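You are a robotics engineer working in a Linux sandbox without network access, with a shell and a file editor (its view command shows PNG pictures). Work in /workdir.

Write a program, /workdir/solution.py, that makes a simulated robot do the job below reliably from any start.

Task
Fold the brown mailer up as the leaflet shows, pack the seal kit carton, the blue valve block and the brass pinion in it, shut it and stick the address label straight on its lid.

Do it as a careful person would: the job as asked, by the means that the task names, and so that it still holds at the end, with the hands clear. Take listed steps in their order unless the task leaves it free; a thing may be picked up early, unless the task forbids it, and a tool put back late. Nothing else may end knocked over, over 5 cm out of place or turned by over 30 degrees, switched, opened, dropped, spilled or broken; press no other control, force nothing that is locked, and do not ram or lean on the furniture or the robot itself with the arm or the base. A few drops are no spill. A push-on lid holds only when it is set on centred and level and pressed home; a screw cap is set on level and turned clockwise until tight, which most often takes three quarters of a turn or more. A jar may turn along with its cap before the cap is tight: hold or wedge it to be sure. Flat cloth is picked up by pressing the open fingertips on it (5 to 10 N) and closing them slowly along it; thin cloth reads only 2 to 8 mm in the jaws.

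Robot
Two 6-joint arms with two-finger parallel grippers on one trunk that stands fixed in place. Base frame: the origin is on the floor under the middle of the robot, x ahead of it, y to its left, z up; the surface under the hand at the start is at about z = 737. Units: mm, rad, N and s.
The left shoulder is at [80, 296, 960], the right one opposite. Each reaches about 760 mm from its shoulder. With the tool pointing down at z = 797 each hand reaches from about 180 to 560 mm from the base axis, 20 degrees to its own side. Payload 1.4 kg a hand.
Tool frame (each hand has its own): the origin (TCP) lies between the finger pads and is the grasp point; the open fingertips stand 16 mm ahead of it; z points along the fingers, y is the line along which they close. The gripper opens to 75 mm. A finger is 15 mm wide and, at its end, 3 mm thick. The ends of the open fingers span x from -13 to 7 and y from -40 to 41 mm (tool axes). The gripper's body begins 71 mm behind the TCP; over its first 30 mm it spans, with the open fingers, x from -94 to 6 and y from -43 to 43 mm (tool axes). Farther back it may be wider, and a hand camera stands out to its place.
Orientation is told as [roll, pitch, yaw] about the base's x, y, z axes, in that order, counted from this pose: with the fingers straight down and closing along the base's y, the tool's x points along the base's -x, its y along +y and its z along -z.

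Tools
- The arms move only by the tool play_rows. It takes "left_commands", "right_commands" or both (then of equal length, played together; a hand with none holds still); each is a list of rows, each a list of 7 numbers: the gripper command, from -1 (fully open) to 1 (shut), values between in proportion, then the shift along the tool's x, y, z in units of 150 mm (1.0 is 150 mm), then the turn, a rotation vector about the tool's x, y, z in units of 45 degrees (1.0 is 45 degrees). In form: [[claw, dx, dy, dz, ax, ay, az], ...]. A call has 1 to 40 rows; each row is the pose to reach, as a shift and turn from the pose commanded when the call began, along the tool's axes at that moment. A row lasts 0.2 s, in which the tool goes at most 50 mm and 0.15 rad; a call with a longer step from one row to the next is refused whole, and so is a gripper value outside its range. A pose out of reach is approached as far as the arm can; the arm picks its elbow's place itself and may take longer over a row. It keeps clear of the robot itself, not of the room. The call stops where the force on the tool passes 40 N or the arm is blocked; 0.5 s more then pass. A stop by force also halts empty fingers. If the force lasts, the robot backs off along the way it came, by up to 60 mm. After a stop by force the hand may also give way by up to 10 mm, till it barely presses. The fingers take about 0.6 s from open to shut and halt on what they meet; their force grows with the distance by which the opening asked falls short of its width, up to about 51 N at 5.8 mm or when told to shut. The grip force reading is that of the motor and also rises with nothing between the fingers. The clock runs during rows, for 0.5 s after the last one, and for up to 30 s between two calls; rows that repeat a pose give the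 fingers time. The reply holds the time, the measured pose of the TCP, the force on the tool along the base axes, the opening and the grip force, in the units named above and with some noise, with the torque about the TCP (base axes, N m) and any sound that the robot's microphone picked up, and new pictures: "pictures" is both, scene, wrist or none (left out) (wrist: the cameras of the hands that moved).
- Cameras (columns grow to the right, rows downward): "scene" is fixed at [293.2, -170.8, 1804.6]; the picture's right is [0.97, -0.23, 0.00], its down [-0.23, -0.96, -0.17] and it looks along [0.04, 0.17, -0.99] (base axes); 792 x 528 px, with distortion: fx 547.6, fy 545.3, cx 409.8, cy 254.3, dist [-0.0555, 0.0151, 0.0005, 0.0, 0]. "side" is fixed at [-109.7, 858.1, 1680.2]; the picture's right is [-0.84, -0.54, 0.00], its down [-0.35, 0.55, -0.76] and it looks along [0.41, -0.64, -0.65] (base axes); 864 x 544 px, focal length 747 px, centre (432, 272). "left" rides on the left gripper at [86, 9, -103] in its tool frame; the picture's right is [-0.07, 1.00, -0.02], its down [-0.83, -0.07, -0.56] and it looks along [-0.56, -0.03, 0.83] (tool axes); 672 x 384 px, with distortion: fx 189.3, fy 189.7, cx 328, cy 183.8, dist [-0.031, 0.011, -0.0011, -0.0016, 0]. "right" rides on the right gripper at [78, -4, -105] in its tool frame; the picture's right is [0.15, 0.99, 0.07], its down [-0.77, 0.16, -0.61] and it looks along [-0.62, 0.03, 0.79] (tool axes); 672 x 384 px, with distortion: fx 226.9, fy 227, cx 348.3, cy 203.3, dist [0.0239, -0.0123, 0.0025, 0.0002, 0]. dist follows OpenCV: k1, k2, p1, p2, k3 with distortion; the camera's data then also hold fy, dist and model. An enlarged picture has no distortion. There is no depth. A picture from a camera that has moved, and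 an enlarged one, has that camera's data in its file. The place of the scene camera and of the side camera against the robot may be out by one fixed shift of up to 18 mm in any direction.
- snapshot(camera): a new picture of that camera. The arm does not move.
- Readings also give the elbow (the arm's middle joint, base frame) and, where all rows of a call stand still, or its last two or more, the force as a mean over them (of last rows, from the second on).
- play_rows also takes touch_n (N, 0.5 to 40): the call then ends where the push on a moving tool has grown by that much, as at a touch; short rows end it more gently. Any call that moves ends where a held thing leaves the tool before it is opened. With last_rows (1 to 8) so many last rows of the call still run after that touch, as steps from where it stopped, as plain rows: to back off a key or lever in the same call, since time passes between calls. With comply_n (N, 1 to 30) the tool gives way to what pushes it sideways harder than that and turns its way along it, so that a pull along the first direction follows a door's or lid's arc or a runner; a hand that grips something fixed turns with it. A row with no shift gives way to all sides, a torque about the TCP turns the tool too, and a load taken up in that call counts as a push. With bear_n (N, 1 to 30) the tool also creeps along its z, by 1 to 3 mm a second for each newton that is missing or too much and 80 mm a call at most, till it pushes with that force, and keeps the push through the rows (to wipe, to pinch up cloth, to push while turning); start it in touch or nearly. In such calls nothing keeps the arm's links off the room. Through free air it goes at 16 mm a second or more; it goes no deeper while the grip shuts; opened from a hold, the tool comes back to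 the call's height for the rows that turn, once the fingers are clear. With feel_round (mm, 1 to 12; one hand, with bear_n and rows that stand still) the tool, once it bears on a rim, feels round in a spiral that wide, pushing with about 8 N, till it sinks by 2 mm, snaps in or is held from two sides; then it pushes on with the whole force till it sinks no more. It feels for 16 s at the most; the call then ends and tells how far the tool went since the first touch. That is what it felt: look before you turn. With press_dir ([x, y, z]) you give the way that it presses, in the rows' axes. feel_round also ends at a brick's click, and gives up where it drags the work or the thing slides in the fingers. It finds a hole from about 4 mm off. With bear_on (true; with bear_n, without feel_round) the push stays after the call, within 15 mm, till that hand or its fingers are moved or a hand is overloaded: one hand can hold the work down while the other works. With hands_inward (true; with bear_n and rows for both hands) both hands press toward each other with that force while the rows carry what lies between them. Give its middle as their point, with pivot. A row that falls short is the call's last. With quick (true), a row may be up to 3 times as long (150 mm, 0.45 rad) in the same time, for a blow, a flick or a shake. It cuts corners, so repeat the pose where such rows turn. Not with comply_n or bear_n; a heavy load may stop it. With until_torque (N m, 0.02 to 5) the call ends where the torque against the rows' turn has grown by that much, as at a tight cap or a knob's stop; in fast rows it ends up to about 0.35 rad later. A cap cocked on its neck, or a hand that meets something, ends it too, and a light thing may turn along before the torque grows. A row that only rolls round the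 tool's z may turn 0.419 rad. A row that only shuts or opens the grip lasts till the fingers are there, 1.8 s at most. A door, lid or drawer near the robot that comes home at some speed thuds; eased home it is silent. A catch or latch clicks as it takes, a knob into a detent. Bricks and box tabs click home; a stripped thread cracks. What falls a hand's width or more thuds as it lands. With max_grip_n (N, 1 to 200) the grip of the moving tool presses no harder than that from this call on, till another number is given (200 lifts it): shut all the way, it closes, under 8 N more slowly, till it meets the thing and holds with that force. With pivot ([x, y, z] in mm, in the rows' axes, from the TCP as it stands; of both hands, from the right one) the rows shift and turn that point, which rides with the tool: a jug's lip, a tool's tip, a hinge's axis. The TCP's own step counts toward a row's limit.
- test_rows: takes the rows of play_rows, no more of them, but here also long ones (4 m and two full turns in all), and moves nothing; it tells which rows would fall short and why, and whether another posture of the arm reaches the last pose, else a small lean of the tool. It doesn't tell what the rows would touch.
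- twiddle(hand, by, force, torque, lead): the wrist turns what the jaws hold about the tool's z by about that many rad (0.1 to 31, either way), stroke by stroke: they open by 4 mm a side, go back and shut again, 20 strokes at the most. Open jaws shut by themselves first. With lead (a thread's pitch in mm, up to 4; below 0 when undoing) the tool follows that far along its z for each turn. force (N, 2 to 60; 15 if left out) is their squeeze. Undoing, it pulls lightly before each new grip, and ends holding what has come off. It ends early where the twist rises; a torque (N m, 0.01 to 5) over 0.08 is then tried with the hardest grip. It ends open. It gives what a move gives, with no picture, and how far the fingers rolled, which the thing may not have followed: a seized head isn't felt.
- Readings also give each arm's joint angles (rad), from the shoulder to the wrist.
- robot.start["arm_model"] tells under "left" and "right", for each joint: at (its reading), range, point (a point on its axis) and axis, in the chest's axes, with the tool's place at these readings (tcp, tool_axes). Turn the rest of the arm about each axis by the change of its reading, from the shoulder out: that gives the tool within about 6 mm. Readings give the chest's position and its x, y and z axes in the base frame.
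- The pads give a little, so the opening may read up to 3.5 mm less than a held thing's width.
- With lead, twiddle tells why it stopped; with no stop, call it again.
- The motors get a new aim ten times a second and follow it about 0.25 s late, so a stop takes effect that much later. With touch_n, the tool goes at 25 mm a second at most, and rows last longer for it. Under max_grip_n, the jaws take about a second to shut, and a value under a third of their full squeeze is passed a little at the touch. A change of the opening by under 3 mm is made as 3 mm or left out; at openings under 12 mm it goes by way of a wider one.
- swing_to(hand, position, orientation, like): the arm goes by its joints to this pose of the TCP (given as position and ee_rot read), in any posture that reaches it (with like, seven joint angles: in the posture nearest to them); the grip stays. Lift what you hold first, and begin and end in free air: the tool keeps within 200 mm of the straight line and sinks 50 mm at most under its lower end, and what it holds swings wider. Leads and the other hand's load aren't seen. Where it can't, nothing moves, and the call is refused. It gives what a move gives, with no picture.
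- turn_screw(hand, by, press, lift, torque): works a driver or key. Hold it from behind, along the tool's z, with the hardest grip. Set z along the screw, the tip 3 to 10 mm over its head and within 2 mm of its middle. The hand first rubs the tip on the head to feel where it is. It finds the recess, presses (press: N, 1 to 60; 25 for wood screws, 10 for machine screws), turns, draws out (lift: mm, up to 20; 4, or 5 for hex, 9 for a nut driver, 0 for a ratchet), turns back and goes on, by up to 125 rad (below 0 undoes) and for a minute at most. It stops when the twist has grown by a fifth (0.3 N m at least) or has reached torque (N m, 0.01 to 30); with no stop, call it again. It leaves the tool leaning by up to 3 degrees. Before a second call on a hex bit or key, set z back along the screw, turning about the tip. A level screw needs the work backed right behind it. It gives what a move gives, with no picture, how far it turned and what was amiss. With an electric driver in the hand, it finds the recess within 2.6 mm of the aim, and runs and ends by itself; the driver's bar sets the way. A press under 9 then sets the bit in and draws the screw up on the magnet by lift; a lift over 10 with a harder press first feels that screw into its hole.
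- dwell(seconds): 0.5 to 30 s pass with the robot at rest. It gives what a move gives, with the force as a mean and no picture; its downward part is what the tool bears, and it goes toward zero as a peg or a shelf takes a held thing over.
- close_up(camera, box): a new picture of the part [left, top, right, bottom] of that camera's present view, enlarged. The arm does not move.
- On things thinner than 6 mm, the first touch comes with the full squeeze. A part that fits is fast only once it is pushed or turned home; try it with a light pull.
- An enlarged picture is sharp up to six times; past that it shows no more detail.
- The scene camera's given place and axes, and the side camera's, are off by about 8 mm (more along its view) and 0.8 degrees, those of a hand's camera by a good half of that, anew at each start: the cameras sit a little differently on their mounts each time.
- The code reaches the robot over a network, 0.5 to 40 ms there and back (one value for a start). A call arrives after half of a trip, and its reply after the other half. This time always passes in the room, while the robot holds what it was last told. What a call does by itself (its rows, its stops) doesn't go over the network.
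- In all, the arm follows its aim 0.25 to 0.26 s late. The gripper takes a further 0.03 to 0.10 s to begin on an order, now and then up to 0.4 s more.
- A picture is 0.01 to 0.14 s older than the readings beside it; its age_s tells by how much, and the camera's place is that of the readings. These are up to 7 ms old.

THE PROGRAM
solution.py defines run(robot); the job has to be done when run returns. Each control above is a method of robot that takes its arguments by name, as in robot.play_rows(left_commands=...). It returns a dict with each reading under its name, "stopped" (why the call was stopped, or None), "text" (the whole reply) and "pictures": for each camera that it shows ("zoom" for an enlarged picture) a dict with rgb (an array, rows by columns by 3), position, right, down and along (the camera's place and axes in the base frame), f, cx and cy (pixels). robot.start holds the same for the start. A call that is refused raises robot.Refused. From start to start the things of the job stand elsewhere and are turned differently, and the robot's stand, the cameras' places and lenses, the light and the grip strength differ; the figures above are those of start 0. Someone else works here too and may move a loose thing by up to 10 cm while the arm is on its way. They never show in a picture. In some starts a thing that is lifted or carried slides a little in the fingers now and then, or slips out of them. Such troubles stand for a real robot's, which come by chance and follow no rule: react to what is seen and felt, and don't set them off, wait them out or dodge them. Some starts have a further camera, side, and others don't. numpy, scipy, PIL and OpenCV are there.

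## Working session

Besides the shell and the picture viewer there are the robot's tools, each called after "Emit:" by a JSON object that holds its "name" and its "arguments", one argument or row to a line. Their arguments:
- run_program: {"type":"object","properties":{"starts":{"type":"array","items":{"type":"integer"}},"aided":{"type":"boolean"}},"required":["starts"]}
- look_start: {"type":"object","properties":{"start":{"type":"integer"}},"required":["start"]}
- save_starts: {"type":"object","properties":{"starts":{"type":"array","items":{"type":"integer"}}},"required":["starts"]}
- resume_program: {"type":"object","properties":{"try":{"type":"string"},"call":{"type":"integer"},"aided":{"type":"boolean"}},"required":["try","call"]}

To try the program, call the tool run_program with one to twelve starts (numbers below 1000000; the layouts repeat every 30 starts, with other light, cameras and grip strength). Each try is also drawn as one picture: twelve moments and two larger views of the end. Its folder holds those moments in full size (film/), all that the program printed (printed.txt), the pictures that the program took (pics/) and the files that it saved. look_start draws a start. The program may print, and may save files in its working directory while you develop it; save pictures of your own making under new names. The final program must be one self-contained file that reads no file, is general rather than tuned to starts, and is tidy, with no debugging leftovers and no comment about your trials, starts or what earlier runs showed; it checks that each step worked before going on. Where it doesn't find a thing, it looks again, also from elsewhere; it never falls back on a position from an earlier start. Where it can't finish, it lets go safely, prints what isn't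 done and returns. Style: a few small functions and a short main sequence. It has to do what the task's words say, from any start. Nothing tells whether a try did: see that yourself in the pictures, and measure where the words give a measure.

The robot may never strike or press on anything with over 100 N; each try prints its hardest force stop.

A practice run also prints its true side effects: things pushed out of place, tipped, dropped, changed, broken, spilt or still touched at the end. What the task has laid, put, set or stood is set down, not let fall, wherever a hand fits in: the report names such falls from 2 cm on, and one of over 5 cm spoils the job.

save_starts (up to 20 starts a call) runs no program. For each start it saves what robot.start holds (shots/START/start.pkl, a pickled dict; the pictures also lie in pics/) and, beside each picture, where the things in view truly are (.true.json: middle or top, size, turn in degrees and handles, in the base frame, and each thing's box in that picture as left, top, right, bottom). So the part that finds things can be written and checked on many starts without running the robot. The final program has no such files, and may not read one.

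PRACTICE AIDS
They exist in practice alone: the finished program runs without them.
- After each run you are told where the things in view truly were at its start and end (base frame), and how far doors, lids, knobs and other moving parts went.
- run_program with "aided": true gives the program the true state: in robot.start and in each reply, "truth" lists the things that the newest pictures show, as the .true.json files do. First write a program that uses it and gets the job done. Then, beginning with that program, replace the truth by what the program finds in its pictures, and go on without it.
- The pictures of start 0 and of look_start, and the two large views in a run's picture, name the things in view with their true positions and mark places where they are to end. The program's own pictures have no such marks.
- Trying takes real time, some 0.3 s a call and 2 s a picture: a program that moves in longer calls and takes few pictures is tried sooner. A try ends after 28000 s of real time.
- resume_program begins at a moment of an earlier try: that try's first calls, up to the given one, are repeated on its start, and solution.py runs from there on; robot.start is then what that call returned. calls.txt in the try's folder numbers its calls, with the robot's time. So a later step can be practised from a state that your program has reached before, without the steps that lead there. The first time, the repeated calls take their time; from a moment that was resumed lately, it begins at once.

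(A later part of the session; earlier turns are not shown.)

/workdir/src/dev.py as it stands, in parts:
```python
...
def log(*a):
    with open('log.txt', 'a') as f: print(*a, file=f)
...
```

```bash
cd /workdir && cat src/pack.py; sed -n 119,168p runs/112_start255/log.txt | cut -c1-220
```

```text
# ---------------------------------------------------------------- the parts

# Width between the jaws, grip force, and the y and heading of the part's place in the box.
PARTS = {"carton": (46, 8, -44, 0), "block": (32, 25, 49, 0), "pinion": (35, 25, 6, -80)}
LEAN = 30


def best_grip(bench, name, leans, blocks, onward=()):
    """The hand's axes for taking a part and going on along some waypoints, and the room that they leave it."""
    place, heading = bench.parts[name]
    turns = range(0, 360, 30 if name == "pinion" else 180)
    grips = [spin((heading + turn) * Z) @ leaning(lean, 0) for lean in leans for turn in turns]
    return bench.easiest(bench.left, grips, lambda R: [to(bench.above(bench.left, place + 70 * Z), R, 75), to(place + 70 * Z), to(place), *onward], 25, bench.blocks + blocks)


def way_in(box, name):
    """Low waypoints from a part's place to the box's left side."""
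    return [to(box(30, 330, 30)), to(box(0, 250, 30), box.R @ spin(PARTS[name][3] * Z) @ leaning(LEAN, 0))]


def packing_grip(bench, name, box):
    return best_grip(bench, name, [LEAN], upright(box), way_in(box, name))


def upright(box):
    """The blocks that the tray and its raised lid take."""
    return [(box(0, 0, 0), box.pose[3], (70, 110, 76)), (box(106, 0, 0), box.pose[3], (40, 160, 275))]


def holds(bench, name):
    return bench.holds(bench.left, PARTS[name][0] - 9, PARTS[name][0] + 9)


def pick(bench, name, R):
    """Looks at a part from close by and, if it still lies as it did, takes it. Tells whether the hand has it.
    Where the close look leaves a doubt, it is taken only once it has been sought anew and found in the same place."""
    hand, (place, heading), (width, force, *_) = bench.left, bench.parts[name], PARTS[name]
    bench.travel(hand, place + 70 * Z, R)
    bench.go(hand, to(place + 42 * Z, gap=75))
    view = bench.view(hand)
    score, now, turn = spot(view, PATTERNS[name], place, 40, 40)
    spotted(bench, name, score, now, turn, -1); keep(bench, view)  #DEV
    turn = 0 if name == "pinion" else (turn - heading + 90) % 180 - 90
    if score < 0.05 + (np.linalg.norm(now - place) + abs(turn)) / 100:
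        last, bench.doubted, now, turn = bench.doubted, place, place, 0
        if np.linalg.norm(place - last) > 6:
            return False
    place = (place + now) / 2
    bench.go(hand, to(place + 30 * Z, spin(turn * Z) @ R, width + 28), to(place + Z, speed=60))
    bench.go(hand, to(gap=0, wait=1), max_grip_n=force)
    state(bench, 'grip')  #DEV
    if holds(bench, name):
        bench.go(hand, to(place + 30 * Z, speed=80))
    if not holds(bench, name):
        release(bench)
    return hand.gap == 0


def release(bench):
    hand = bench.left
    state(bench, 'down')  #DEV
    bench.go(hand, to(gap=min(hand.width + 9, 75), wait=1), to(hand.p + 25 * Z, speed=60))
    bench.go(hand, to(hand.p + 85 * Z), max_grip_n=200)


def distance_to(points, places):
    return cKDTree(np.vstack(points)[:, :2]).query(places[..., :2])[0]


def clearance(bench, places):
    """How far places are from wherever the mailer will come; it may pass more closely than it may lie."""
    lying, passing, pose = [], [], bench.box.pose
    for need in bench.plan.values():
        *between, last = (Mailer(*p)(need.outline) for p in need.route(bench, pose))
        lying, passing, pose = lying + [last], passing + between, need.place
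    return np.minimum(distance_to(lying, places), distance_to(passing, places) + 30)


def draw_in(bench, name, blocks):
    """Presses a fingertip on a part that is too far off to be grasped, or too near the robot's chest, and draws it into reach."""
    hand, top = bench.left, bench.parts[name][0] + 16 * Z
    out = unit((top - shoulder(1)) * LEVEL) if outside([top], *CHEST) > 110 else -X
    mailer = bench.box(next(iter(bench.plan.values())).outline)
    others = [mailer] + [place for other, (place, _) in bench.parts.items() if other != name]
    ways = [(top - np.linspace(40, far, 4)[:, None] * (spin(a * Z) @ out), abs(a) / 8 - far / 10)
            for a in range(-70, 71, 10) for far in (80, 110, 140)]
    end = max(ways, key=lambda way: distance_to(others, way[0]).clip(0, 75) @ (1, 1, 1, 3) / 6 - way[1])[0][-1]
    top += 8 * unit(top - end)
    choices = [attitude(toward(-Z, out, lean), np.cross(Z, out)) for lean in range(20, 66, 5)]
    R = bench.easiest(hand, choices, lambda R: [to(top + 30 * Z, R, 0), to(top), to(end)], 22, bench.blocks + blocks)[0]
    bench.travel(hand, top + 70 * Z - 60 * out, R)
    bench.go(hand, to(top + 25 * Z, gap=0), *landing(top, 5))
    state(bench, 'press'); shot(bench, 'far', bench.box.local(top), 150)  #DEV
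    bench.go(hand, to(end - 2 * Z, force=-5 * Z, speed=60))
    state(bench, 'drawn')  #DEV
    bench.withdraw(hand)


def free_place(bench, name, blocks):
    """Where the part in the hand can be put out of the way and within easy reach, and the hand's axes there."""
    hand, places = bench.left, ground(vec(380, 420, bench.box.pose[2]), 440, 640, 10).reshape(-1, 3)
    others = [place for other, (place, _) in bench.parts.items() if other != name] + [shoulder(1)]
    turns = np.array([spin(turn * Z) for turn in np.degrees(np.arctan2(*(places - shoulder(1)).T[1::-1]))])
    R, packing = turns @ spin(np.degrees(np.arctan2(*hand.R[:2, 1])) * Z) @ hand.R, turns @ leaning(LEAN, 0)
    free = np.min([clearance(bench, places), bench.inland(places) + 15, distance_to(others, places) - 5,
                   *(8 * room(bench.blocks + blocks, 1, places + up * Z, axes, 75) for up in (0, 110) for axes in (R, packing))], axis=0)
    best = (free.clip(None, 85) - np.linalg.norm((places - (420, 400, 0)) * LEVEL, axis=1) / 8).argmax()
    log('aside', name, places[best], free[best].round())  #DEV
    return places[best], R[best]


def set_aside(bench, name, blocks):
    """Moves a part to a free place within easy reach."""
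    R, spare = best_grip(bench, name, (LEAN, 15, 0, 40, -12), blocks)
    if spare < 4:
        draw_in(bench, name, blocks)
    elif pick(bench, name, R):
        place, R = free_place(bench, name, blocks)
        bench.go(bench.left, to(place + 30 * Z, R), to(place, speed=60))
        release(bench)


def clear_parts(bench):
    """Sees to it that the parts lie out of the mailer's way, and can be picked up once it stands."""
    tries = 5 * list(PARTS)
    while True:
        free = clearance(bench, np.array([place for place, _ in bench.parts.values()]))
        amiss = [name for name, spare in zip(bench.parts, free) if name in tries
                 and (spare < 68 or packing_grip(bench, name, Mailer(*bench.plan["pack the " + name].place))[1] < 6)]
        if not amiss:
            break
        name = min(amiss, key=lambda name: np.linalg.norm(bench.parts[name][0] - shoulder(1)))
        tries.remove(name)
        set_aside(bench, name, [])
        bench.parts[name] = seek(bench, name)


def fetch(bench, name):
    """Picks a part up and brings it beside the box."""
    bench.park(bench.right)
    for _ in range(8):
        R, spare = packing_grip(bench, name, bench.box)
        if spare < 1:
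            set_aside(bench, name, upright(bench.box))
        elif pick(bench, name, R):
            bench.go(bench.left, *way_in(bench.box, name))
            if holds(bench, name):
                return
            release(bench)
        bench.parts[name] = seek(bench, name)
    raise Failed(f"the {name} could not be picked up")


def lies_outside(bench, name):
    with suppress(Failed):
        return outside(seek(bench, name)[:1], *upright(bench.box)[0]) > 0


def stow(bench, name):
    hand, (_, _, y, heading) = bench.left, PARTS[name]
    bench.work(hand, to((0, 180, 100), spin(heading * Z) @ leaning(LEAN, 0)), to((0, y, 100)), to((0, y, 35), speed=100))
    short = bench.settle(hand) @ bench.box.R * LEVEL
    bench.work(hand, to(short + (0, y, 2), speed=50))
    arrived = holds(bench, name)
    release(bench)
    leave(bench, hand, to((0, 170, 125)))
    bench.expect(arrived or not lies_outside(bench, name), f"the {name} slipped out of the fingers")
    bench.parts.pop(name, None)
== rollL call 243
  loc k22 0.91 [347.  80.  -5.] err [0.8 1.  0.2] F=88 LFE=85 LBE=88 RFE=85 RBE=87
[pinch] 399 l=(104,107,39 e 0,-1,0 w2 F0.2,-0.2,-5.9 N8)
[46] 401 l=(63,106,55 e 3,0,-0 w2 F4.9,-0.1,-9.3 N7) BW=45
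[pinch] 407 r=(65,-106,57 e 0,-0,-2 w2 F-0.0,0.1,-6.7 N7) RBE=89
[ahead] 409 l=(58,105,55 e 8,2,1 w2 F7.3,-0.9,-12.7 N8) r=(58,-109,57 e 7,2,-2 w2 F1.3,0.1,-7.1 N9) box=400,72,742,-5,0 BW=42
[91] 416 l=(-43,230,159 e 3,-0,1 w30 F0.1,-0.2,-0.3 N2) r=(22,-106,39 e 5,-0,-0 w2 F3.4,0.3,-8.4 N9) box=403,72,742,-3,0 BW=88
[tip] 416 r=(22,-110,38 e 6,-1,1 w2 F3.0,0.9,-8.8 N10) box=403,72,750,-3,5 ROW=5
[edge] 422 l=(-1,229,9 e 1,5,-2 w51 F-0.1,-5.7,-3.6 N9) r=(21,-106,39 e 7,-4,0 w2 F2.9,5.0,-8.8 N11) LOW=-5
[lift] 423 l=(-1,206,82 e 1,1,2 w50 F-0.2,-4.3,0.2 N5) r=(22,-107,39 e 6,-3,-0 w2 F2.8,3.6,-8.6 N8) LIW=14 LOW=10 LWT=14
[tip] 424 l=(-1,198,84 e 1,9,1 w50 F-0.3,-2.7,0.2 N3) r=(22,-106,39 e 6,-0,0 w2 F2.2,-0.3,-7.6 N10) box=403,71,742,-2,0 LIW=11 LOW=24 LWT=12 ROW=1
[level] 429 l=(8,55,78 e 2,3,-0 w0 F1.1,-0.6,-3.2 N3) box=399,69,742,0,0 LBE=89 LOW=85 LWT=87 RBE=92
[in] 430 l=(12,79,91 e 13,-3,12 w0 F0.1,0.6,0.5 N3) LIW=8 LOW=67
[in] 432 l=(15,115,92 e 10,-0,8 w74 F0.7,-0.1,-1.1 N2) LOW=70 LWT=83
[in] 433 l=(15,108,75 e 10,-1,7 w74 F1.8,-1.3,-2.6 N3) LOW=73
[in] 434 l=(19,88,73 e 6,-6,5 w58 F2.7,-2.9,-4.0 N3) LOW=85 LWT=78
[in] 436 l=(18,92,58 e 7,-13,8 w56 F0.4,-0.9,-2.1 N5) r=(24,-107,39 e 4,1,0 w2 F1.9,-0.0,-7.2 N10) box=401,69,742,-1,0 LIW=25 LLW=3 LOW=87 LWT=90
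[in] 437 l=(25,104,48 e -0,-22,2 w52 F-0.8,-1.8,-2.0 N8) r=(25,-110,39 e 3,4,0 w2 F1.8,0.3,-7.3 N9) box=408,66,744,-3,1 LIW=68 LLW=13 LOW=89 LWT=88
NOTE 2 2 stopped in row 2 (left hand): the held thing left the tool; the commanded pose is now the measured one
[in] 439 l=(21,90,34 e 4,-1,2 w42 F1.0,0.4,-2.9 N4) r=(26,-112,39 e 2,6,0 w2 F1.5,0.4,-7.0 N8) box=423,69,742,-10,0 LIW=62 LLW=16 LWT=85 RBE=84 RFE=86
[in] 440 l=(21,97,25 e 4,0,-3 w26 F5.1,-0.7,-8.9 N7) LIW=70 LWT=94
[sq] 442 l=(17,105,24 e 11,-0,8 w9 F1.8,0.2,0.3 N1) r=(28,-111,39 e -0,4,-0 w2 F0.8,0.2,-6.4 N7) box=421,70,742,-9,0 LFE=90 LIW=111 LWT=69
[22] 446 l=(21,103,17 e 7,2,3 w15 F5.2,0.3,-13.5 N12) box=424,71,742,-10,0 LIW=104 LWT=71
[tip] 449 l=(17,105,22 e 11,0,10 w8 F-1.3,0.9,4.0 N1) box=421,70,743,-8,1 LIW=111 LWT=69 RBE=86
[28] 453 l=(21,103,18 e 7,2,2 w13 F5.7,0.2,-13.9 N10) box=424,71,742,-10,0 LIW=107 RBE=84
[tip] 456 l=(16,105,21 e 12,0,11 w8 F-1.3,0.8,4.2 N1) r=(31,-110,41 e -0,4,1 w2 F-0.9,-0.0,-5.6 N9) box=420,71,742,-8,1 LIW=111 RBE=86
[28] 461 l=(18,104,17 e 10,1,3 w12 F6.9,-0.0,-15.5 N17) LIW=109
[tip] 464 l=(16,104,21 e 12,1,11 w8 F-1.4,0.8,4.4 N1) r=(34,-110,42 e -0,4,2 w2 F-1.8,0.1,-4.9 N9) LIW=112
[28] 469 l=(18,106,16 e 10,-1,4 w9 F6.2,-0.2,-14.7 N14) r=(31,-109,40 e 2,2,3 w3 F-0.3,-0.1,-5.1 N3) LIW=104 LWT=76
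[tip] 472 l=(18,105,20 e 10,-0,12 w9 F-2.4,0.6,5.8 N3) r=(29,-109,40 e -2,2,-2 w2 F2.0,-0.1,-6.2 N9)
[32] 476 l=(18,105,17 e 10,-0,3 w9 F6.5,-0.2,-15.3 N17) box=418,71,742,-7,0 LIW=101 LWT=79
[tip] 480 l=(18,106,22 e 10,-1,10 w9 F-2.0,0.4,4.8 N4) r=(29,-109,39 e -2,3,-0 w2 F-1.0,-0.2,-5.5 N4)
[tip] 484 l=(-40,229,159 e -0,1,1 w30 F0.2,-0.4,0.8 N3) r=(29,-113,39 e -2,2,0 w2 F-0.7,0.6,-6.2 N8) box=417,71,749,-7,4 ROW=4 heard: click, click
[edge] 490 l=(-6,204,11 e 6,31,-4 w50 F-0.3,-1.1,-1.7 N6) r=(27,-102,40 e 1,-9,-1 w2 F-1.0,3.1,-4.9 N4) box=416,81,754,-7,6 LIW=99 ROW=6
[lift] 491 l=(-6,179,79 e 6,22,1 w50 F-0.1,0.7,1.7 N3)
[tip] 492 r=(28,-102,40 e -0,-5,-1 w2 F-0.3,-1.0,-5.3 N7) box=416,82,744,-7,1 ROW=1
[level] 497 l=(0,60,70 e 10,-2,8 w0 F0.3,-0.2,-0.5 N2) box=418,83,743,-8,1 RBE=84
[in] 499 l=(13,80,90 e 12,-4,13 w0 F-0.6,0.5,1.5 N2)
[in] 500 l=(13,116,88 e 12,-1,13 w75 F-0.6,0.2,1.5 N3)
[in] 501 l=(16,108,74 e 9,-2,8 w75 F1.3,-1.4,-1.1 N2)
[in] 502 l=(18,94,67 e 7,-12,11 w58 F2.5,-3.1,-3.0 N5) box=418,81,742,-8,1
[in] 503 l=(16,90,54 e 9,-11,12 w58 F-0.6,-0.8,0.4 N4)
[in] 504 l=(14,90,42 e 11,-8,8 w52 F0.5,-0.8,-1.6 N6) box=416,80,742,-7,0
[in] 505 l=(12,95,27 e 13,-6,9 w42 F0.8,-0.3,-1.1 N3) r=(28,-103,39 e -0,-3,-1 w2 F0.2,-0.3,-5.9 N5)
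[in] 506 l=(14,100,15 e 11,-3,7 w28 F1.4,-0.6,-2.4 N4) box=416,76,742,-7,0 RBE=86
[sq] 508 l=(11,108,18 e 17,-3,14 w8 F-0.1,-0.1,4.2 N3) r=(28,-105,39 e -1,-1,-0 w2 F0.1,-0.2,-5.8 N5) box=413,74,742,-5,0 RBE=88
[22] 512 l=(23,107,17 e 5,-2,3 w10 F3.9,-0.3,-11.8 N12) r=(26,-106,37 e 2,-0,2 w3 F0.1,-0.3,-5.4 N5) box=415,74,742,-6,0 LWT=82
  loc k23 0.83 [412.  76.  -7.] err [ 0.4  0.1 -0.5] F=88 B=90 L=0 RFE=85 RBE=87
  stray 225
[rollL done] 520 l=(-52,226,161 e -0,1,-1 w30 F-0.1,-0.2,-0.3 N4) r=(-36,-230,160 e -2,-3,-0 w30 F-0.2,-0.2,0.7 N3)
```

```bash
cd /workdir && cat src/dev.py | sed -n 60,134p
```

```text
    im = view.data['rgb'].copy()
    for c, _ in thing.faces():
        P = np.vstack([np.linspace(a, b, 12) for a, b in zip(c, np.roll(c, -1, 0))])
        cv2.polylines(im, [(view.pixels(P) * 16).astype(np.int32)], True, (255, 0, 0), 1, cv2.LINE_AA, 4)
    save(im, tag)
def freeze(o):
    if isinstance(o, (Mailer, Label, Need)): return ('@' + type(o).__name__, freeze(o.__dict__))
    if callable(o): return ('#', o.func.__name__, o.keywords) if isinstance(o, partial) else ('#', o.__name__, {})
    return {k: freeze(v) for k, v in o.items()} if isinstance(o, dict) else o
def thaw(o):
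    if isinstance(o, tuple) and isinstance(o[0], str) and o[0][0] == '@':
        n = object.__new__(globals()[o[0][1:]]); n.__dict__.update(thaw(o[1])); return n
    if isinstance(o, tuple) and isinstance(o[0], str) and o[0] == '#': return partial(globals()[o[1]], **o[2])
    return {k: thaw(v) for k, v in o.items()} if isinstance(o, dict) else o
NAMES = dict(mailer='brown mailer', label='address label', carton='seal kit carton', block='blue valve block', pinion='brass pinion')
GAUGE = []; NK = [0]
def gauge(p, h=0):
    if not GAUGE: return np.array(p, float), h
    T, E = Mailer(*GAUGE[0]), Mailer(*GAUGE[1]); return E(T.local(np.array(p))), h + E.pose[3] - T.pose[3]
def keep(A, *views):
    NK[0] += 1
    if 'DRY' not in globals(): pickle.dump(dict(views=[(v.data, v.hand and v.hand.side, v.reading) for v in views], err={h.side: h.error for h in A.hands}, se=A.scene_error, box=freeze(A.box), truth=TRUTH, gauge=GAUGE, parts=A.parts), open(f'k{NK[0]:02d}.pkl', 'wb'))
def spotted(A, name, score, place, heading, n):
    t = TRUTH.get(NAMES[name]); e = ''
    if t: p, h = gauge(t['centre'], t['yaw']); e = f"err {(place - p)[:2]} {(heading - h + 90) % 360 - 180 if name in ('label', 'mailer') else (heading - h + 90) % 180 - 90:.0f}"
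    log(f'  {name} {score:.2f} n{n} {place[:2].round()} {heading:.0f} {e}')
def located(A, view, count, box):
    e = ''
    if TRUTH: T = true_box(); e = f"err {(box.pose - np.append(*gauge(T.pose[:3], T.pose[3])))[[0, 1, 3]]}"
    log(f'  loc k{NK[0]} {count:.2f} {box.pose[[0, 1, 3]].round()} {e}', *(f'{short(k)}={v[0]:.0f}' for k, v in box.fold.items() if v % 90))
    if count < .7: overlay(view, box, f'k{NK[0]}')
def calibrated(A, count, n):
    if TRUTH: GAUGE[:] = true_box().pose, A.box.pose.copy()
    log('  cal', count, n, A.box.pose, TRUTH and GAUGE[1] - GAUGE[0], A.scene_error, *(h.error[:6] for h in A.hands))
def planned(A):
    out, last = [], None
    for n in A.plan.values():
        at = '(%.0f,%.0f,%.0f)' % tuple(n.place[[0, 1, 3]]); out += [at] * (at != last) + [n.note]; last = at
    log('plan', *out)
def verdict(A):
    if not TRUTH: return
    T = true_box(); L = TRUTH['address label']
    log('VERDICT label', T.local(np.array(L['centre'])), (L['yaw'] + 90 - T.pose[3] + 90) % 180 - 90, L['tilt'], 'lid', T.local(np.array(TRUTH.get('brown mailer lid', L)['centre'])), *(f"{short(n)}={t['now']:.0f}" for n, t in sorted(TRUTH.items()) if 'now' in t and abs(t['now'] - 90) > 3))
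def checkpoint(A, name):
    cams = {k: dict(c, rgb=c['rgb'].shape) for k, c in A.robot.start['pictures'].items()}
    rest = freeze({k: v for k, v in A.__dict__.items() if k not in ('robot', 'hands', 'left', 'right', 'heard')})
    open(f'ck_{name}.pkl', 'wb').write(zlib.compress(pickle.dumps(dict(call=CALLS[0], hands=[h.__dict__ for h in A.hands], rest=rest, cams=cams, truth=TRUTH, gauge=GAUGE))))
    log(f'== {name} call {CALLS[0]}')
def run(robot):
    import traceback
    robot = Spy(robot); A = Bench(robot); names = [n for n, _ in STAGES]; first = 0
    if RESUME:
        d = pickle.loads(zlib.decompress(base64.b64decode(RESUME[1]))); first = names.index(RESUME[0]); CALLS[0] = d['call']
        for h, s in zip(A.hands, d['hands']): h.__dict__.update(s)
        A.__dict__.update(thaw(d['rest'])); TRUTH.update(d['truth']); GAUGE[:] = d['gauge']
        robot.start = dict(robot.start, pictures={k: dict(c, rgb=np.zeros(c['rgb'], np.uint8)) for k, c in d['cams'].items()})
    try:
        for name, step in STAGES[first:]:
            checkpoint(A, name)
            if name == STOP: break
            step(A); state(A, name + ' done')
    except Exception as e:
        failure(A, 'EXC', e)
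def failure(A, kind, e):
    import traceback
    log(kind, repr(e)[:130], *[f'{f.name}:{f.lineno}' for f in traceback.extract_tb(e.__traceback__) if f.name not in ('run', 'persist', 'work', 'go', 'move', 'play', 'note', 'expect', '<lambda>')]); state(A, 'exc')
    log(*[l for l in REPLY[0]['text'].split('\n') if 'reach' in l]); shot(A, kind)
STAGES = [('survey', lambda A: persist(A, survey)), ('setup', make_plan), ('layout', lambda A: persist(A, lay_out))] + [(k, lambda A, n=n: persist(A, partial(carry_out, name=n))) for k, n in zip('front bend earL earR bearR bearL rollL rollR carton block pinion shut label rub'.split(), STEPS)] + [('end', lambda A: (A.park(), A.robot.snapshot(camera='scene'), verdict(A), shot(A, 'end', (0, 0, 74), 150), check_label(A)))]
def wrench(A, h, about):
    q = joints(h.sign, *h.reading); P, W = chain(h.sign, q)
    w = np.linalg.solve(np.c_[np.cross(W, h.reading[0] - P), W], (joints(h.sign, *h.aim) - q) * STIFFNESS)
    return w[:3] @ A.box.R, (w[3:] + np.cross(h.at - A.box(about), w[:3])) @ A.box.R
def tipshot(A, h, tag='', r=70):
    c = A.robot.snapshot(camera=h.side)['pictures'][h.side]; u = proj(c, h.reading[0])[0]
    save(A.robot.close_up(camera=h.side, box=[int(u[0] - r), int(u[1] - r * .6), int(u[0] + r), int(u[1] + r * .6)])['pictures']['zoom']['rgb'], tag)
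```

```bash
cd /workdir && ./mk exp/badear.py from=112_start262:earL stop=rollR
```

```text
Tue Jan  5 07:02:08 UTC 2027
resume 112_start262 call 169
```

Emit:
{"name": "resume_program", "arguments": {
  "try": "112_start262",
  "call": 169,
  "aided": true
}}

```text
start 262: the program ran to its end; ended at 434 s after 100 calls; force stops 0; side effects: none; picture: runs/113_start262/film.png
truly, at the start (base frame, mm): brown mailer middle [347.0, -32.0, 747.0], turned -74.0 degrees; seal kit carton middle [377.0, 300.0, 754.0], turned 3.0 degrees; brown mailer inside top [351.0, -31.0, 749.0], turned -74.0 degrees; blue valve block middle [545.0, 286.0, 753.0], turned 140.0 degrees; brass pinion middle [531.0, 369.0, 754.0], turned -157.0 degrees; address label middle [533.0, -412.0, 821.0], turned -88.0 degrees; brown mailer front wall middle [248.0, -60.0, 747.0], turned to 0.0 degrees (shut 90.0, open 0.0); brown mailer right outer wall middle [386.0, -172.0, 747.0], turned to -0.0 degrees (shut 90.0, open 0.0); brown mailer right front ear middle [285.0, -190.0, 747.0], turned to -0.0 degrees (shut 90.0, open 0.0); brown mailer back wall middle [447.0, -5.0, 747.0], turned to -0.0 degrees (shut 90.0, open 0.0); brown mailer right wall top middle [397.0, -210.0, 747.0], turned to 0.0 degrees (shut 90.0, open 0.0); brown mailer right back ear middle [481.0, -135.0, 747.0], turned to 0.0 degrees (shut 90.0, open 0.0); brown mailer left front ear middle [213.0, 71.0, 747.0], turned to -0.0 degrees (shut 90.0, open 0.0); brown mailer left outer wall middle [308.0, 107.0, 747.0], turned to 0.0 degrees (shut 90.0, open 0.0); brown mailer right inner wall middle [407.0, -248.0, 747.0], turned to 0.0 degrees (shut 90.0, open 0.0); brown mailer left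 back ear middle [409.0, 125.0, 747.0], turned to 0.0 degrees (shut 90.0, open 0.0)
truly, at the end (base frame, mm): brown mailer middle [406.0, 17.0, 747.0], turned -102.0 degrees; seal kit carton middle [421.0, 405.0, 754.0], turned 16.0 degrees; brown mailer inside top [410.0, 16.0, 749.0], turned -102.0 degrees; blue valve block middle [545.0, 286.0, 753.0], turned 140.0 degrees; brass pinion middle [531.0, 369.0, 754.0], turned -157.0 degrees; address label middle [533.0, -412.0, 821.0], turned -88.0 degrees; brown mailer right lid wing middle [446.0, -118.0, 886.0], turned to 0.5 degrees (shut 90.0, open 0.0); brown mailer left wall top middle [427.0, 120.0, 821.0], turned to 82.3 degrees (shut 90.0, open 0.0); brown mailer left lid wing middle [498.0, 125.0, 886.0], turned to -1.0 degrees (shut 90.0, open 0.0); brown mailer right inner wall middle [361.0, -202.0, 747.0], turned to -0.0 degrees (shut 90.0, open 0.0); brown mailer right front ear middle [347.0, -79.0, 784.0], turned to 87.3 degrees (shut 90.0, open 0.0); brown mailer right wall top middle [369.0, -164.0, 747.0], turned to 0.0 degrees (shut 90.0, open 0.0); brown mailer left front ear middle [332.0, 145.0, 780.0], turned to -80.0 degrees (shut 90.0, open 0.0); brown mailer left outer wall middle [428.0, 123.0, 784.0], turned to 89.7 degrees (shut 90.0, open 0.0); brown mailer left inner wall middle [427.0, 116.0, 785.0], turned to 97.1 degrees (shut 90.0, open 0.0); brown mailer right outer wall middle [377.0, -125.0, 747.0], turned to 0.0 degrees (shut 90.0, open 0.0)
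truly, parts that move: brown mailer front wall turns from 90 (shut) to 0 (open) degrees: 0 at the start, 0 to 151 on the way, 86.2 at the end; brown mailer right outer wall turns from 90 (shut) to 0 (open) degrees: -0 at the start, -0 to 4.5 on the way, 0 at the end; brown mailer right front ear turns from 90 (shut) to 0 (open) degrees: -0 at the start, -44.4 to 158.1 on the way, 87.3 at the end; brown mailer back wall turns from 90 (shut) to 0 (open) degrees: -0 at the start, -0.1 to 89.9 on the way, 89.6 at the end; brown mailer right wall top turns from 90 (shut) to 0 (open) degrees: 0 at the start, 0 to 0.1 on the way, 0 at the end; brown mailer right back ear turns from 90 (shut) to 0 (open) degrees: 0 at the start, 0 to 156.2 on the way, 87.1 at the end; brown mailer left front ear turns from 90 (shut) to 0 (open) degrees: -0 at the start, -140 to 42.9 on the way, -80 at the end; brown mailer left outer wall turns from 90 (shut) to 0 (open) degrees: 0 at the start, -5 to 90 on the way, 89.7 at the end
  return np.nanmean(a, axis, out=out, keepdims=keepdims)
```

```bash
cd /workdir && ./lg 113_start262 earL bearR | cut -c1-220; grep -nE "^==|stray|RETRY|NOTE|EXC" runs/113_start262/log.txt | cut -c1-160 | tr '\n' ';'; ls runs/113_start262 runs/113_start262/pics; cat src/model.py
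```

```text
#### 113_start262
== earL call 169
 loc k1 0.87 [371. 25. -9.] err [-0.9 -0.1 -0.8] F=88
[wall] 263 l=(-45,227,160 e 1,2,0 w20 F-0.3,0.5,0.3 N2) r=(-67,-63,46 e -0,3,-0 w2 F-0.6,0.1,-15.6 N15) box=368,26,747,-9,0 FW=89 LFE=-22 RFE=-22
[swept] 267 l=(-84,144,47 e -9,1,-1 w0 F-0.8,0.2,0.6 N4) LFE=-35
[20] 268 l=(-70,145,46 e 1,-3,0 w25 F0.0,-0.8,-0.4 N5)
[50] 269 l=(-61,138,46 e 1,-6,-0 w41 F0.0,-1.3,-1.2 N3) LFE=-40
[75] 270 l=(-59,129,47 e 3,-12,-1 w50 F0.4,-2.7,-2.5 N8) LFE=-56
[95] 271 l=(-61,116,46 e 6,-11,-0 w53 F1.0,-2.7,-2.9 N6) LFE=-89
[120] 272 l=(-60,100,45 e 5,-12,1 w44 F0.6,-2.4,-2.0 N4) LFE=-137
[145] 273 l=(-69,96,44 e 12,-21,2 w28 F1.3,-4.0,-3.2 N9) LFE=-140
[160] 274 l=(-71,96,44 e 11,-25,2 w20 F1.4,-4.7,-3.8 N9) box=370,24,747,-11,0
 loc k2 0.84 [373. 23. -10.] err [-0.7 -0.1 -0. ] F=88 LFE=85
 stray 0
 loc k3 0.82 [373. 23. -10.] err [-0.7 -0.1 -0. ] F=87 LFE=85
 stray 400
== earR call 185
 loc k4 0.82 [373. 23. -10.] err [-0.7 -0.1 -0. ] F=87 LFE=85
[wall] 293 l=(-67,61,46 e 0,-1,-0 w2 F0.7,-0.2,-15.5 N15)
[swept] 297 r=(-92,-144,44 e -1,-1,2 w0 F-0.2,-0.3,1.9 N3)
[20] 298 r=(-75,-146,45 e 6,4,1 w24 F0.6,0.4,-0.7 N3) RFE=16
[50] 299 r=(-68,-138,45 e 7,6,1 w41 F0.9,1.0,-2.1 N7) box=372,24,747,-10,0 RFE=46
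[75] 300 r=(-62,-126,45 e 6,8,1 w50 F0.8,1.3,-2.4 N5) RFE=71
[95] 302 r=(-60,-113,45 e 5,8,1 w53 F0.8,1.5,-2.4 N4) RFE=94
[120] 303 r=(-58,-100,44 e 4,11,2 w44 F0.1,1.6,-1.6 N4) RFE=118
[145] 304 r=(-57,-86,44 e -0,10,2 w28 F-0.2,1.5,-1.0 N3) RFE=143
[160] 305 r=(-58,-79,44 e -2,9,2 w18 F-0.5,1.2,-0.5 N1) RFE=158
 loc k5 0.88 [375. 22. -10.] err [-0.3 -0.3 -0.6] F=89 LFE=85 RFE=85
 stray 0
 loc k6 0.92 [375. 23. -10.] err [-0.4 -0.2 -0.6] F=89 LFE=85 RFE=85
 stray 275
== bearR call 201
1:== earL call 169;13:  stray 0;15:  stray 400;17:== earR call 185;29:  stray 0;31:  stray 275;33:== bearR call 201;44:  stray 275;46:== bearL call 218;57:  stray 275;59:== rollL call 235;76:NOTE 2 2 stopped in row 2 (left hand): the held thing left the tool; the commanded pose is now the measured one;83:  stray 350;85:== rollR call 269;runs/113_start262:
calls.txt
ck_bearL.pkl
ck_bearR.pkl
ck_earL.pkl
ck_earR.pkl
ck_rollL.pkl
ck_rollR.pkl
film
film.png
k01.pkl
k02.pkl
k03.pkl
k04.pkl
k05.pkl
k06.pkl
k07.pkl
k08.pkl
k09.pkl
k10.pkl
k11.pkl
k12.pkl
log.txt
pics
printed.txt
solution.py

runs/113_start262/pics:
197_zoom.json
197_zoom.png
198_zoom.json
198_zoom.png
214_zoom.json
214_zoom.png
215_zoom.json
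215_zoom.png
216_zoom.json
216_zoom.png
232_zoom.json
232_zoom.png
233_zoom.json
233_zoom.png
234_zoom.json
234_zoom.png
251_zoom.json
251_zoom.png
252_zoom.json
252_zoom.png
269_zoom.json
269_zoom.png
270_zoom.json
270_zoom.png
306_zoom.json
306_zoom.png


# ---------------------------------------------------------------- the mailer

def blank():
    """The panels of the flat blank: name -> (parent, the way it lies from its crease, crease, outline).
    x runs from the middle of the floor toward the lid, y to the left."""
    def across(*half):
        return np.array(half + tuple((x, -y) for x, y in half[::-1]))

    def along(*half):
        return np.array(half + tuple((-x, y) for x, y in half[::-1]))

    panels = {"floor": (None, X, 0, across((-66.5, 108.3), (66.5, 108.3))),
              "front": ("floor", -X, 66.5, across((-138.4, 105), (-66.5, 105))),
              "back": ("floor", X, 66.5, across((66.5, 105), (139.4, 105))),
              "lid": ("back", X, 139.4, across((139.4, 97), (268.5, 97))),
              "tuck": ("lid", X, 268.5, across((268.5, 92.3), (315.6, 92.3), (329.7, 85.8), (335.6, 72.5)))}
    ear = np.array([(69.5, 105), (69.5, 166.6), (120.8, 166.6), (134.3, 141.5), (136.7, 105)])
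    wing = np.array([(141.5, 97), (146.6, 114.9), (157, 130.4), (175.8, 147), (196.7, 160.3), (239.6, 160.3), (262, 97)])
    for side, s in ("left", 1), ("right", -1):
        panels[side + " front ear"] = "front", s * Y, 105, ear * (-1, s)
        panels[side + " back ear"] = "back", s * Y, 105, ear * (1, s)
        panels[side + " wing"] = "lid", s * Y, 97, wing * (1, s)
        panels[side + " outer"] = "floor", s * Y, 108.3, along((67.4, 108.3), (67.4, 181.3)) * (1, s)
        panels[side + " top"] = side + " outer", s * Y, 181.3, along((63.6, 181.3), (63.4, 188)) * (1, s)
        panels[side + " inner"] = side + " top", s * Y, 188, along((63.4, 188), (60.5, 258.4)) * (1, s)
    return panels


PANELS = blank()


class Mailer:
    """Where the mailer lies (x, y, the table's height, heading) and how far each crease is folded."""
    thickness = 2

    def __init__(self, *pose):
        self.pose = vec(*pose)
        self.fold = {name: np.zeros(1) for name in PANELS}

    @property
    def R(self):
        return spin(self.pose[3] * Z)

    def __call__(self, *p):
        """From the mailer's axes to the robot's."""
        return self.pose[:3] + np.squeeze(p) @ self.R.T

    def local(self, p):
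        return (p - self.pose[:3]) @ self.R

    def placed(self, sign, p, R, gap=None, force=0 * X, *rest):
        """Takes a waypoint from the mailer's axes, with y counted toward the hand's own side, to the robot's."""
        mirror = vec(1, sign, 1)
        axes = self.R * mirror
        return (None if p is None else self(p * mirror), None if R is None else axes @ R * mirror, gap, axes @ force, *rest)

    def folded(self, degrees, *names):
        for name in names:
            self.fold[name][:] = degrees

    def frames(self):
        """For each panel the axes and the origin that carry it from the flat blank to its place."""
        frames = {None: (self.R, self(0, 0, 1.5))}
        for name, (parent, out, crease, _) in PANELS.items():
            R, origin = frames[parent]
            turned = R @ spin(vec(out[1], -out[0], 0) * self.fold[name])
            frames[name] = turned, origin + (R - turned) @ out * crease
        return frames

    def faces(self):
        """Each panel's corners and normal."""
        frames = self.frames()
        return [(frames[name][1] + panel[3] @ frames[name][0].T[:2], frames[name][0][:, 2]) for name, panel in PANELS.items()]

    def pattern(self):
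        faces = [(self.local(corners), CARD) for corners, _ in self.faces()]
        return np.median([corners[:, 2].max() for corners, _ in faces]), 8, faces

    @staticmethod
    def edges(brown, light):
        """How much each point along some outward lines of pixels looks like the card's edge."""
        card = brown[:, :-12] > np.nanpercentile(np.append(brown[:, 0], 0.4), 65) - 0.15
        return (brown[:, 4:-8] - brown[:, 8:-4]) * card * (light[:, 12:] > 0.45 * light[:, :-12])


class Label:
    """Where the label lies: its middle, and the heading of its long side."""
    thickness, free_end = 0, (78, 0)

    def __init__(self, *pose):
        self.pose = vec(*pose)
        self.camera_side = None  # of the hand that is to take it: 1 for left, -1 for right

    def faces(self):
        return [(self.pose[:3] + oblong(-48, 48, -32, 32, 0) @ spin(self.pose[3] * Z).T, Z)]

    @staticmethod
    def edges(brown, light):
        return np.log(light[:, 4:-8] / light[:, 8:-4])


def oblong(x0, x1, y0, y1, z):
    return vec((x0, y0, z), (x1, y0, z), (x1, y1, z), (x0, y1, z))


def covered(faces, eye, points):
    """Which rays from the eye through these points meet one of the faces."""
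    hit = np.zeros(len(points), bool)
    for corners, normal in faces:
        depth = (corners[0] - eye) @ normal / ((points - eye) @ normal + 1e-9)
        inward = np.cross(normal, np.roll(corners, -1, 0) - corners)
        sides = (eye + (points - eye) * depth[:, None]) @ inward.T - (corners * inward).sum(1)
        hit |= (depth > 0) & ((sides >= 0).all(1) | (sides <= 0).all(1))
    return hit


def rim(box):
    """Points along the mailer's outline as seen from above, and the directions out of it."""
    weights, _, _, out = silhouette(box.faces(), box(1e4 * Z), 0)
    return (weights @ np.vstack([corners for corners, _ in box.faces()]))[::4], out[::4]


def silhouette(faces, eye, thickness):
    """Points of the faces' edges that stand against the background, as weights of the corners;
    also the shift from the middle of the card to its skin, and the directions along and out of the edges."""
    corners = np.vstack([c for c, _ in faces])
    rows, first, pick = [], 0, np.eye(len(corners))
    for face, normal in faces:
        for i in range(len(face)):
            a, b = first + i, first + (i + 1) % len(face)
            edge = corners[b] - corners[a]
            out = unit(np.cross(edge, corners[a] - eye))
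            out *= np.sign(out @ (corners[a] - face.mean(0)))
            rest = normal * np.sign(normal @ out) * thickness / 2, unit(edge), out
            for k in np.linspace(0, 1, int(np.linalg.norm(edge) / 4) + 2)[1:-1]:
                rows.append((pick[a] * (1 - k) + pick[b] * k, *rest))
        first += len(face)
    weights, skin, along, out = map(np.array, zip(*rows))
    points = weights @ corners
    free = ~covered(faces, eye, points + out) & ~covered(faces, eye, points + 4 * out)
    return weights[free], skin[free], along[free], out[free]
```

```bash
cd /workdir && cat > earlag.py <<'E'
import glob,re,collections
rows=[]
for f in sorted(glob.glob('runs/*/log.txt')):
    n=int(f.split('/')[1][:3])
    if n<70: continue
    st=None
    for l in open(f):
        if l.startswith('=='): st=l.split()[1]
        if st in('earL','earR') and l.startswith('[160]'):
            h='l' if st=='earL' else 'r'
            m=re.search(h+r'=\(([-\d]+),([-\d]+),([-\d]+) e ([-\d]+),([-\d]+),([-\d]+) w(\d+)',l)
            if m:
                v=list(map(int,m.groups())); rows.append((f.split('/')[1],st,v[0],abs(v[1]),v[3],abs(v[4]),v[6]))
print(len(rows))
print(sorted(collections.Counter(r[3] for r in rows).items()))
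print(sorted(collections.Counter(r[2] for r in rows).items()))
for r in rows:
    if r[3]>82 or r[2]<-63: print(r)
E
python3 earlag.py; cat src/motion.py
```

```text
241
[(72, 2), (73, 3), (74, 20), (75, 28), (76, 48), (77, 41), (78, 47), (79, 31), (80, 10), (81, 5), (82, 3), (84, 2), (96, 1)]
[(-71, 1), (-65, 3), (-64, 11), (-63, 41), (-62, 36), (-61, 17), (-60, 10), (-59, 30), (-58, 46), (-57, 34), (-56, 11), (-54, 1)]
('073_start66', 'earR', -64, 79, -1, 8, 18)
('074_start66', 'earL', -64, 78, -1, 7, 18)
('074_start66', 'earR', -65, 77, -1, 7, 19)
('074_start71', 'earR', -65, 79, 0, 9, 17)
('075_start62', 'earR', -64, 76, -1, 6, 17)
('075_start70', 'earL', -64, 78, -1, 8, 18)
('075_start81', 'earL', -64, 75, -1, 4, 18)
('086_start18', 'earR', -64, 77, -1, 6, 18)
('086_start26', 'earR', -64, 78, -2, 8, 17)
('086_start29', 'earR', -64, 78, -1, 7, 18)
('087_start86', 'earR', -64, 78, -1, 8, 18)
('087_start93', 'earL', -64, 75, -1, 5, 19)
('087_start93', 'earR', -64, 76, -1, 6, 18)
('087_start96', 'earL', -65, 76, 0, 6, 16)
('090_start106', 'earR', -58, 84, -2, 14, 18)
('102_start234', 'earR', -57, 84, -3, 13, 18)
('113_start262', 'earL', -71, 96, 11, 25, 20)


def to(p=None, R=None, gap=None, force=0 * X, speed=150, wait=0):
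    """A waypoint of the fingertips and the force they press with there; a pose or gap left out stays."""
    return p, R, gap, force, speed, wait


def landing(p, force):
    """Waypoints that set the fingertips down softly and then press."""
    return to(p + 12 * Z, speed=90), to(p - 8 * Z, speed=34), to(p, force=-force * Z)


class Hand:
    """One arm. `at` and `axes` tell where its fingertips are; `p`, `R`, `gap` and `push` what they were told."""

    def __init__(self, side, reading):
        self.side, self.sign = side, 1 if side == "left" else -1
        self.error = np.zeros(17)  # joint zeros, shift and tilt of the shoulder, shift and turn of the camera
        self.rest = vec(0, 540 * self.sign, 960), attitude(-Z, -Y * self.sign)
        self.read(reading)
        self.gap, self.pinching = self.width, False
        self.relax()

    def read(self, reading):
        R = Rotation.from_euler("xyz", reading[self.side + "_ee_rot"]).as_matrix() @ DOWN
        self.reading = reading[self.side + "_position"] + R @ TIP, R
        self.width = reading[self.side + "_grip_width"]

    def relax(self):
        self.aim, self.push = self.reading, 0 * X
        self.contact = 0 * X  # from the fingertips to where the hand presses, in its own axes
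        self.p, self.R = self.true(*self.aim)

    @property
    def at(self):
        return self.true(*self.reading)[0]

    @property
    def axes(self):
        return self.true(*self.reading)[1]

    @property
    def parked(self):
        return np.linalg.norm(self.p - self.rest[0]) < 20

    @property
    def force(self):
        """What the fingertips press with, reckoned from how far the joints are bent."""
        q = joints(self.sign, *self.reading)
        points, axes = chain(self.sign, q)
        return np.linalg.pinv(np.cross(axes, self.reading[0] - points) / STIFFNESS[:, None]) @ (joints(self.sign, *self.aim) - q)

    def true(self, p, R):
        """The true pose that goes with one read from the motors."""
        p, R = bent(self.sign, p, R, self.error[:6])
        root, tilt = shoulder(self.sign), spin([*self.error[9:11], 0])
        return root + self.error[6:9] + tilt @ (p - root), tilt @ R

    def aim_for(self, p, R, force):
        """The pose to tell the motors, so that the soft joints press with `force` at the true pose (p, R)."""
        root, tilt = shoulder(self.sign), spin([*self.error[9:11], 0])
        p, R = root + (p - root - self.error[6:9]) @ tilt, tilt.T @ R
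        points, axes = chain(self.sign, joints(self.sign, p, R))
        return bent(self.sign, p, R, np.cross(axes, p + R @ self.contact - points) @ force / STIFFNESS - self.error[:6])

    def order(self, p, R, gap, force):
        """The same, but kept off the robot's chest."""
        p, R = self.aim_for(p, R, force)
        return p + max(0, 11 - outside(p + skin(gap) @ R.T, *CHEST)) * X, R

    def steps(self, waypoints, start=None):
        """One (place, axes, gap, force) for each row along the waypoints."""
        steps = [start or (self.p, self.R, self.gap, self.push)]
        for *goal, speed, wait in waypoints:
            p, R, gap, force = steps[-1]
            p1, R1, gap1, force1 = (old if new is None else new for old, new in zip(steps[-1], goal))
            turn = Rotation.from_matrix(R.T @ R1).as_rotvec(degrees=True)
            (a, A), (b, B) = self.aim_for(p, R, force), self.aim_for(p1, R1, force1)
            count = max(np.linalg.norm(p1 - p) / (0.2 * speed), np.linalg.norm(b - a) / 35,
                        Rotation.from_matrix(A.T @ B).magnitude() / 0.12, abs(gap1 - gap) / 25, 1)
            for k in np.linspace(0, 1, int(np.ceil(count)) + 1)[1:]:
                steps.append((p + (p1 - p) * k, R @ spin(turn * k), gap + (gap1 - gap) * k, force + (force1 - force) * k))
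            steps += steps[-1:] * round(wait / 0.2)
        return steps[1:]

    def room_along(self, waypoints, blocks):
        return min(room(blocks, self.sign, *pose, gap)
                   for p, R, gap, force in self.steps(waypoints, waypoints[0][:4]) for pose in ((p, R), self.aim_for(p, R, force)))

    def row(self, *step):
        (p0, R0), (p, R), gap = self.aim, self.order(*step), step[2]
        shift = (p - R @ TIP - p0 + R0 @ TIP) @ R0 / 150
        turn = Rotation.from_matrix(R0.T @ R).as_rotvec(degrees=True) / 45
        return [float(v) for v in (np.clip(1 - gap / 37.5, -1, 1), *shift, *turn)]


class Arms:
    def __init__(self, robot):
        self.robot, self.heard = robot, ""
        self.left, self.right = self.hands = [Hand(side, robot.start) for side in ("left", "right")]

    def note(self, reply):
        """Takes the readings from a reply. Whether a thing has left the fingers is judged by their width."""
        self.heard += reply["text"]
        for hand in self.hands:
            hand.read(reply)
            if reply["stopped"]:
                hand.relax()
        if reply["stopped"] and "left the tool" not in reply["stopped"]:
            raise Failed(reply["stopped"])
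        if any(float(mm) > 18 for mm in re.findall(r"short by ([\d.]+) mm", reply["text"])):
            raise Failed("a pose was out of reach")
        for hand in self.hands:
            if hand.pinching and (hand.gap or hand.width < 0.8):
                hand.pinching = False
                if not hand.gap:
                    raise Failed("the card has slipped out of the fingers")

    def swing(self, hand, p, R, detour=True):
        """Goes through free air by the joints."""
        place, axes = aim = hand.order(p, R, hand.gap, 0 * X)
        angles = Rotation.from_matrix(axes @ DOWN).as_euler("xyz")
        try:
            self.note(self.robot.swing_to(hand=hand.side, position=(place - axes @ TIP).tolist(), orientation=angles.tolist()))
        except self.robot.Refused as refusal:
            if not detour:
                raise Failed(refusal) from None
            for pose in (vec(300, 380 * hand.sign, 940), DOWN), (p, R):
                self.swing(hand, *pose, detour=False)
        hand.p, hand.R, hand.push, hand.aim = p, R, 0 * X, aim

    def move(self, paths, **options):
        """Plays {hand: waypoints} together."""
        self.play({hand: hand.steps(path) for hand, path in paths.items()}, **options)

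    def play(self, steps, **options):
        """Plays {hand: steps}, in as many calls as it takes."""
        count = min(max(map(len, steps.values())), 40)
        part = {hand: steps.get(hand) or hand.steps([to(force=None)]) for hand in self.hands}
        part = {hand: (s + s[-1:] * count)[:count] for hand, s in part.items()}
        try:
            reply = self.robot.play_rows(**{h.side + "_commands": [h.row(*step) for step in s] for h, s in part.items()}, **options)
        except self.robot.Refused as refusal:
            raise Failed(refusal) from None
        done = max(map(int, re.findall(r"row (\d+)", reply["stopped"] or reply["text"])), default=count)
        if reply["stopped"] or 'short by' in reply["text"]: log('NOTE', done, count, (reply["stopped"] or re.search('(left|right) hand out.*', reply["text"])[0].replace('out of reach, approached as far as the arm can', ''))[:150])  #DEV
        for hand, s in part.items():
            hand.p, hand.R, hand.gap, hand.push = s[done - 1]
            hand.aim = hand.order(*s[done - 1])
        self.note(reply)
        rest = {hand: hand.steps([to(*s[done - 1])] if reply["stopped"] else []) + steps.get(hand, [])[done:] for hand, s in part.items()}
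        if any(rest.values()):
            self.play(rest, **options)

    def go(self, hand, *waypoints, **options):
        self.move({hand: waypoints}, **options)

    def settle(self, hand):
        """Makes up for what friction keeps a free hand short of its goal, and returns that much."""
        short = hand.p - hand.at
        self.go(hand, to(hand.p + short))
        return short
```

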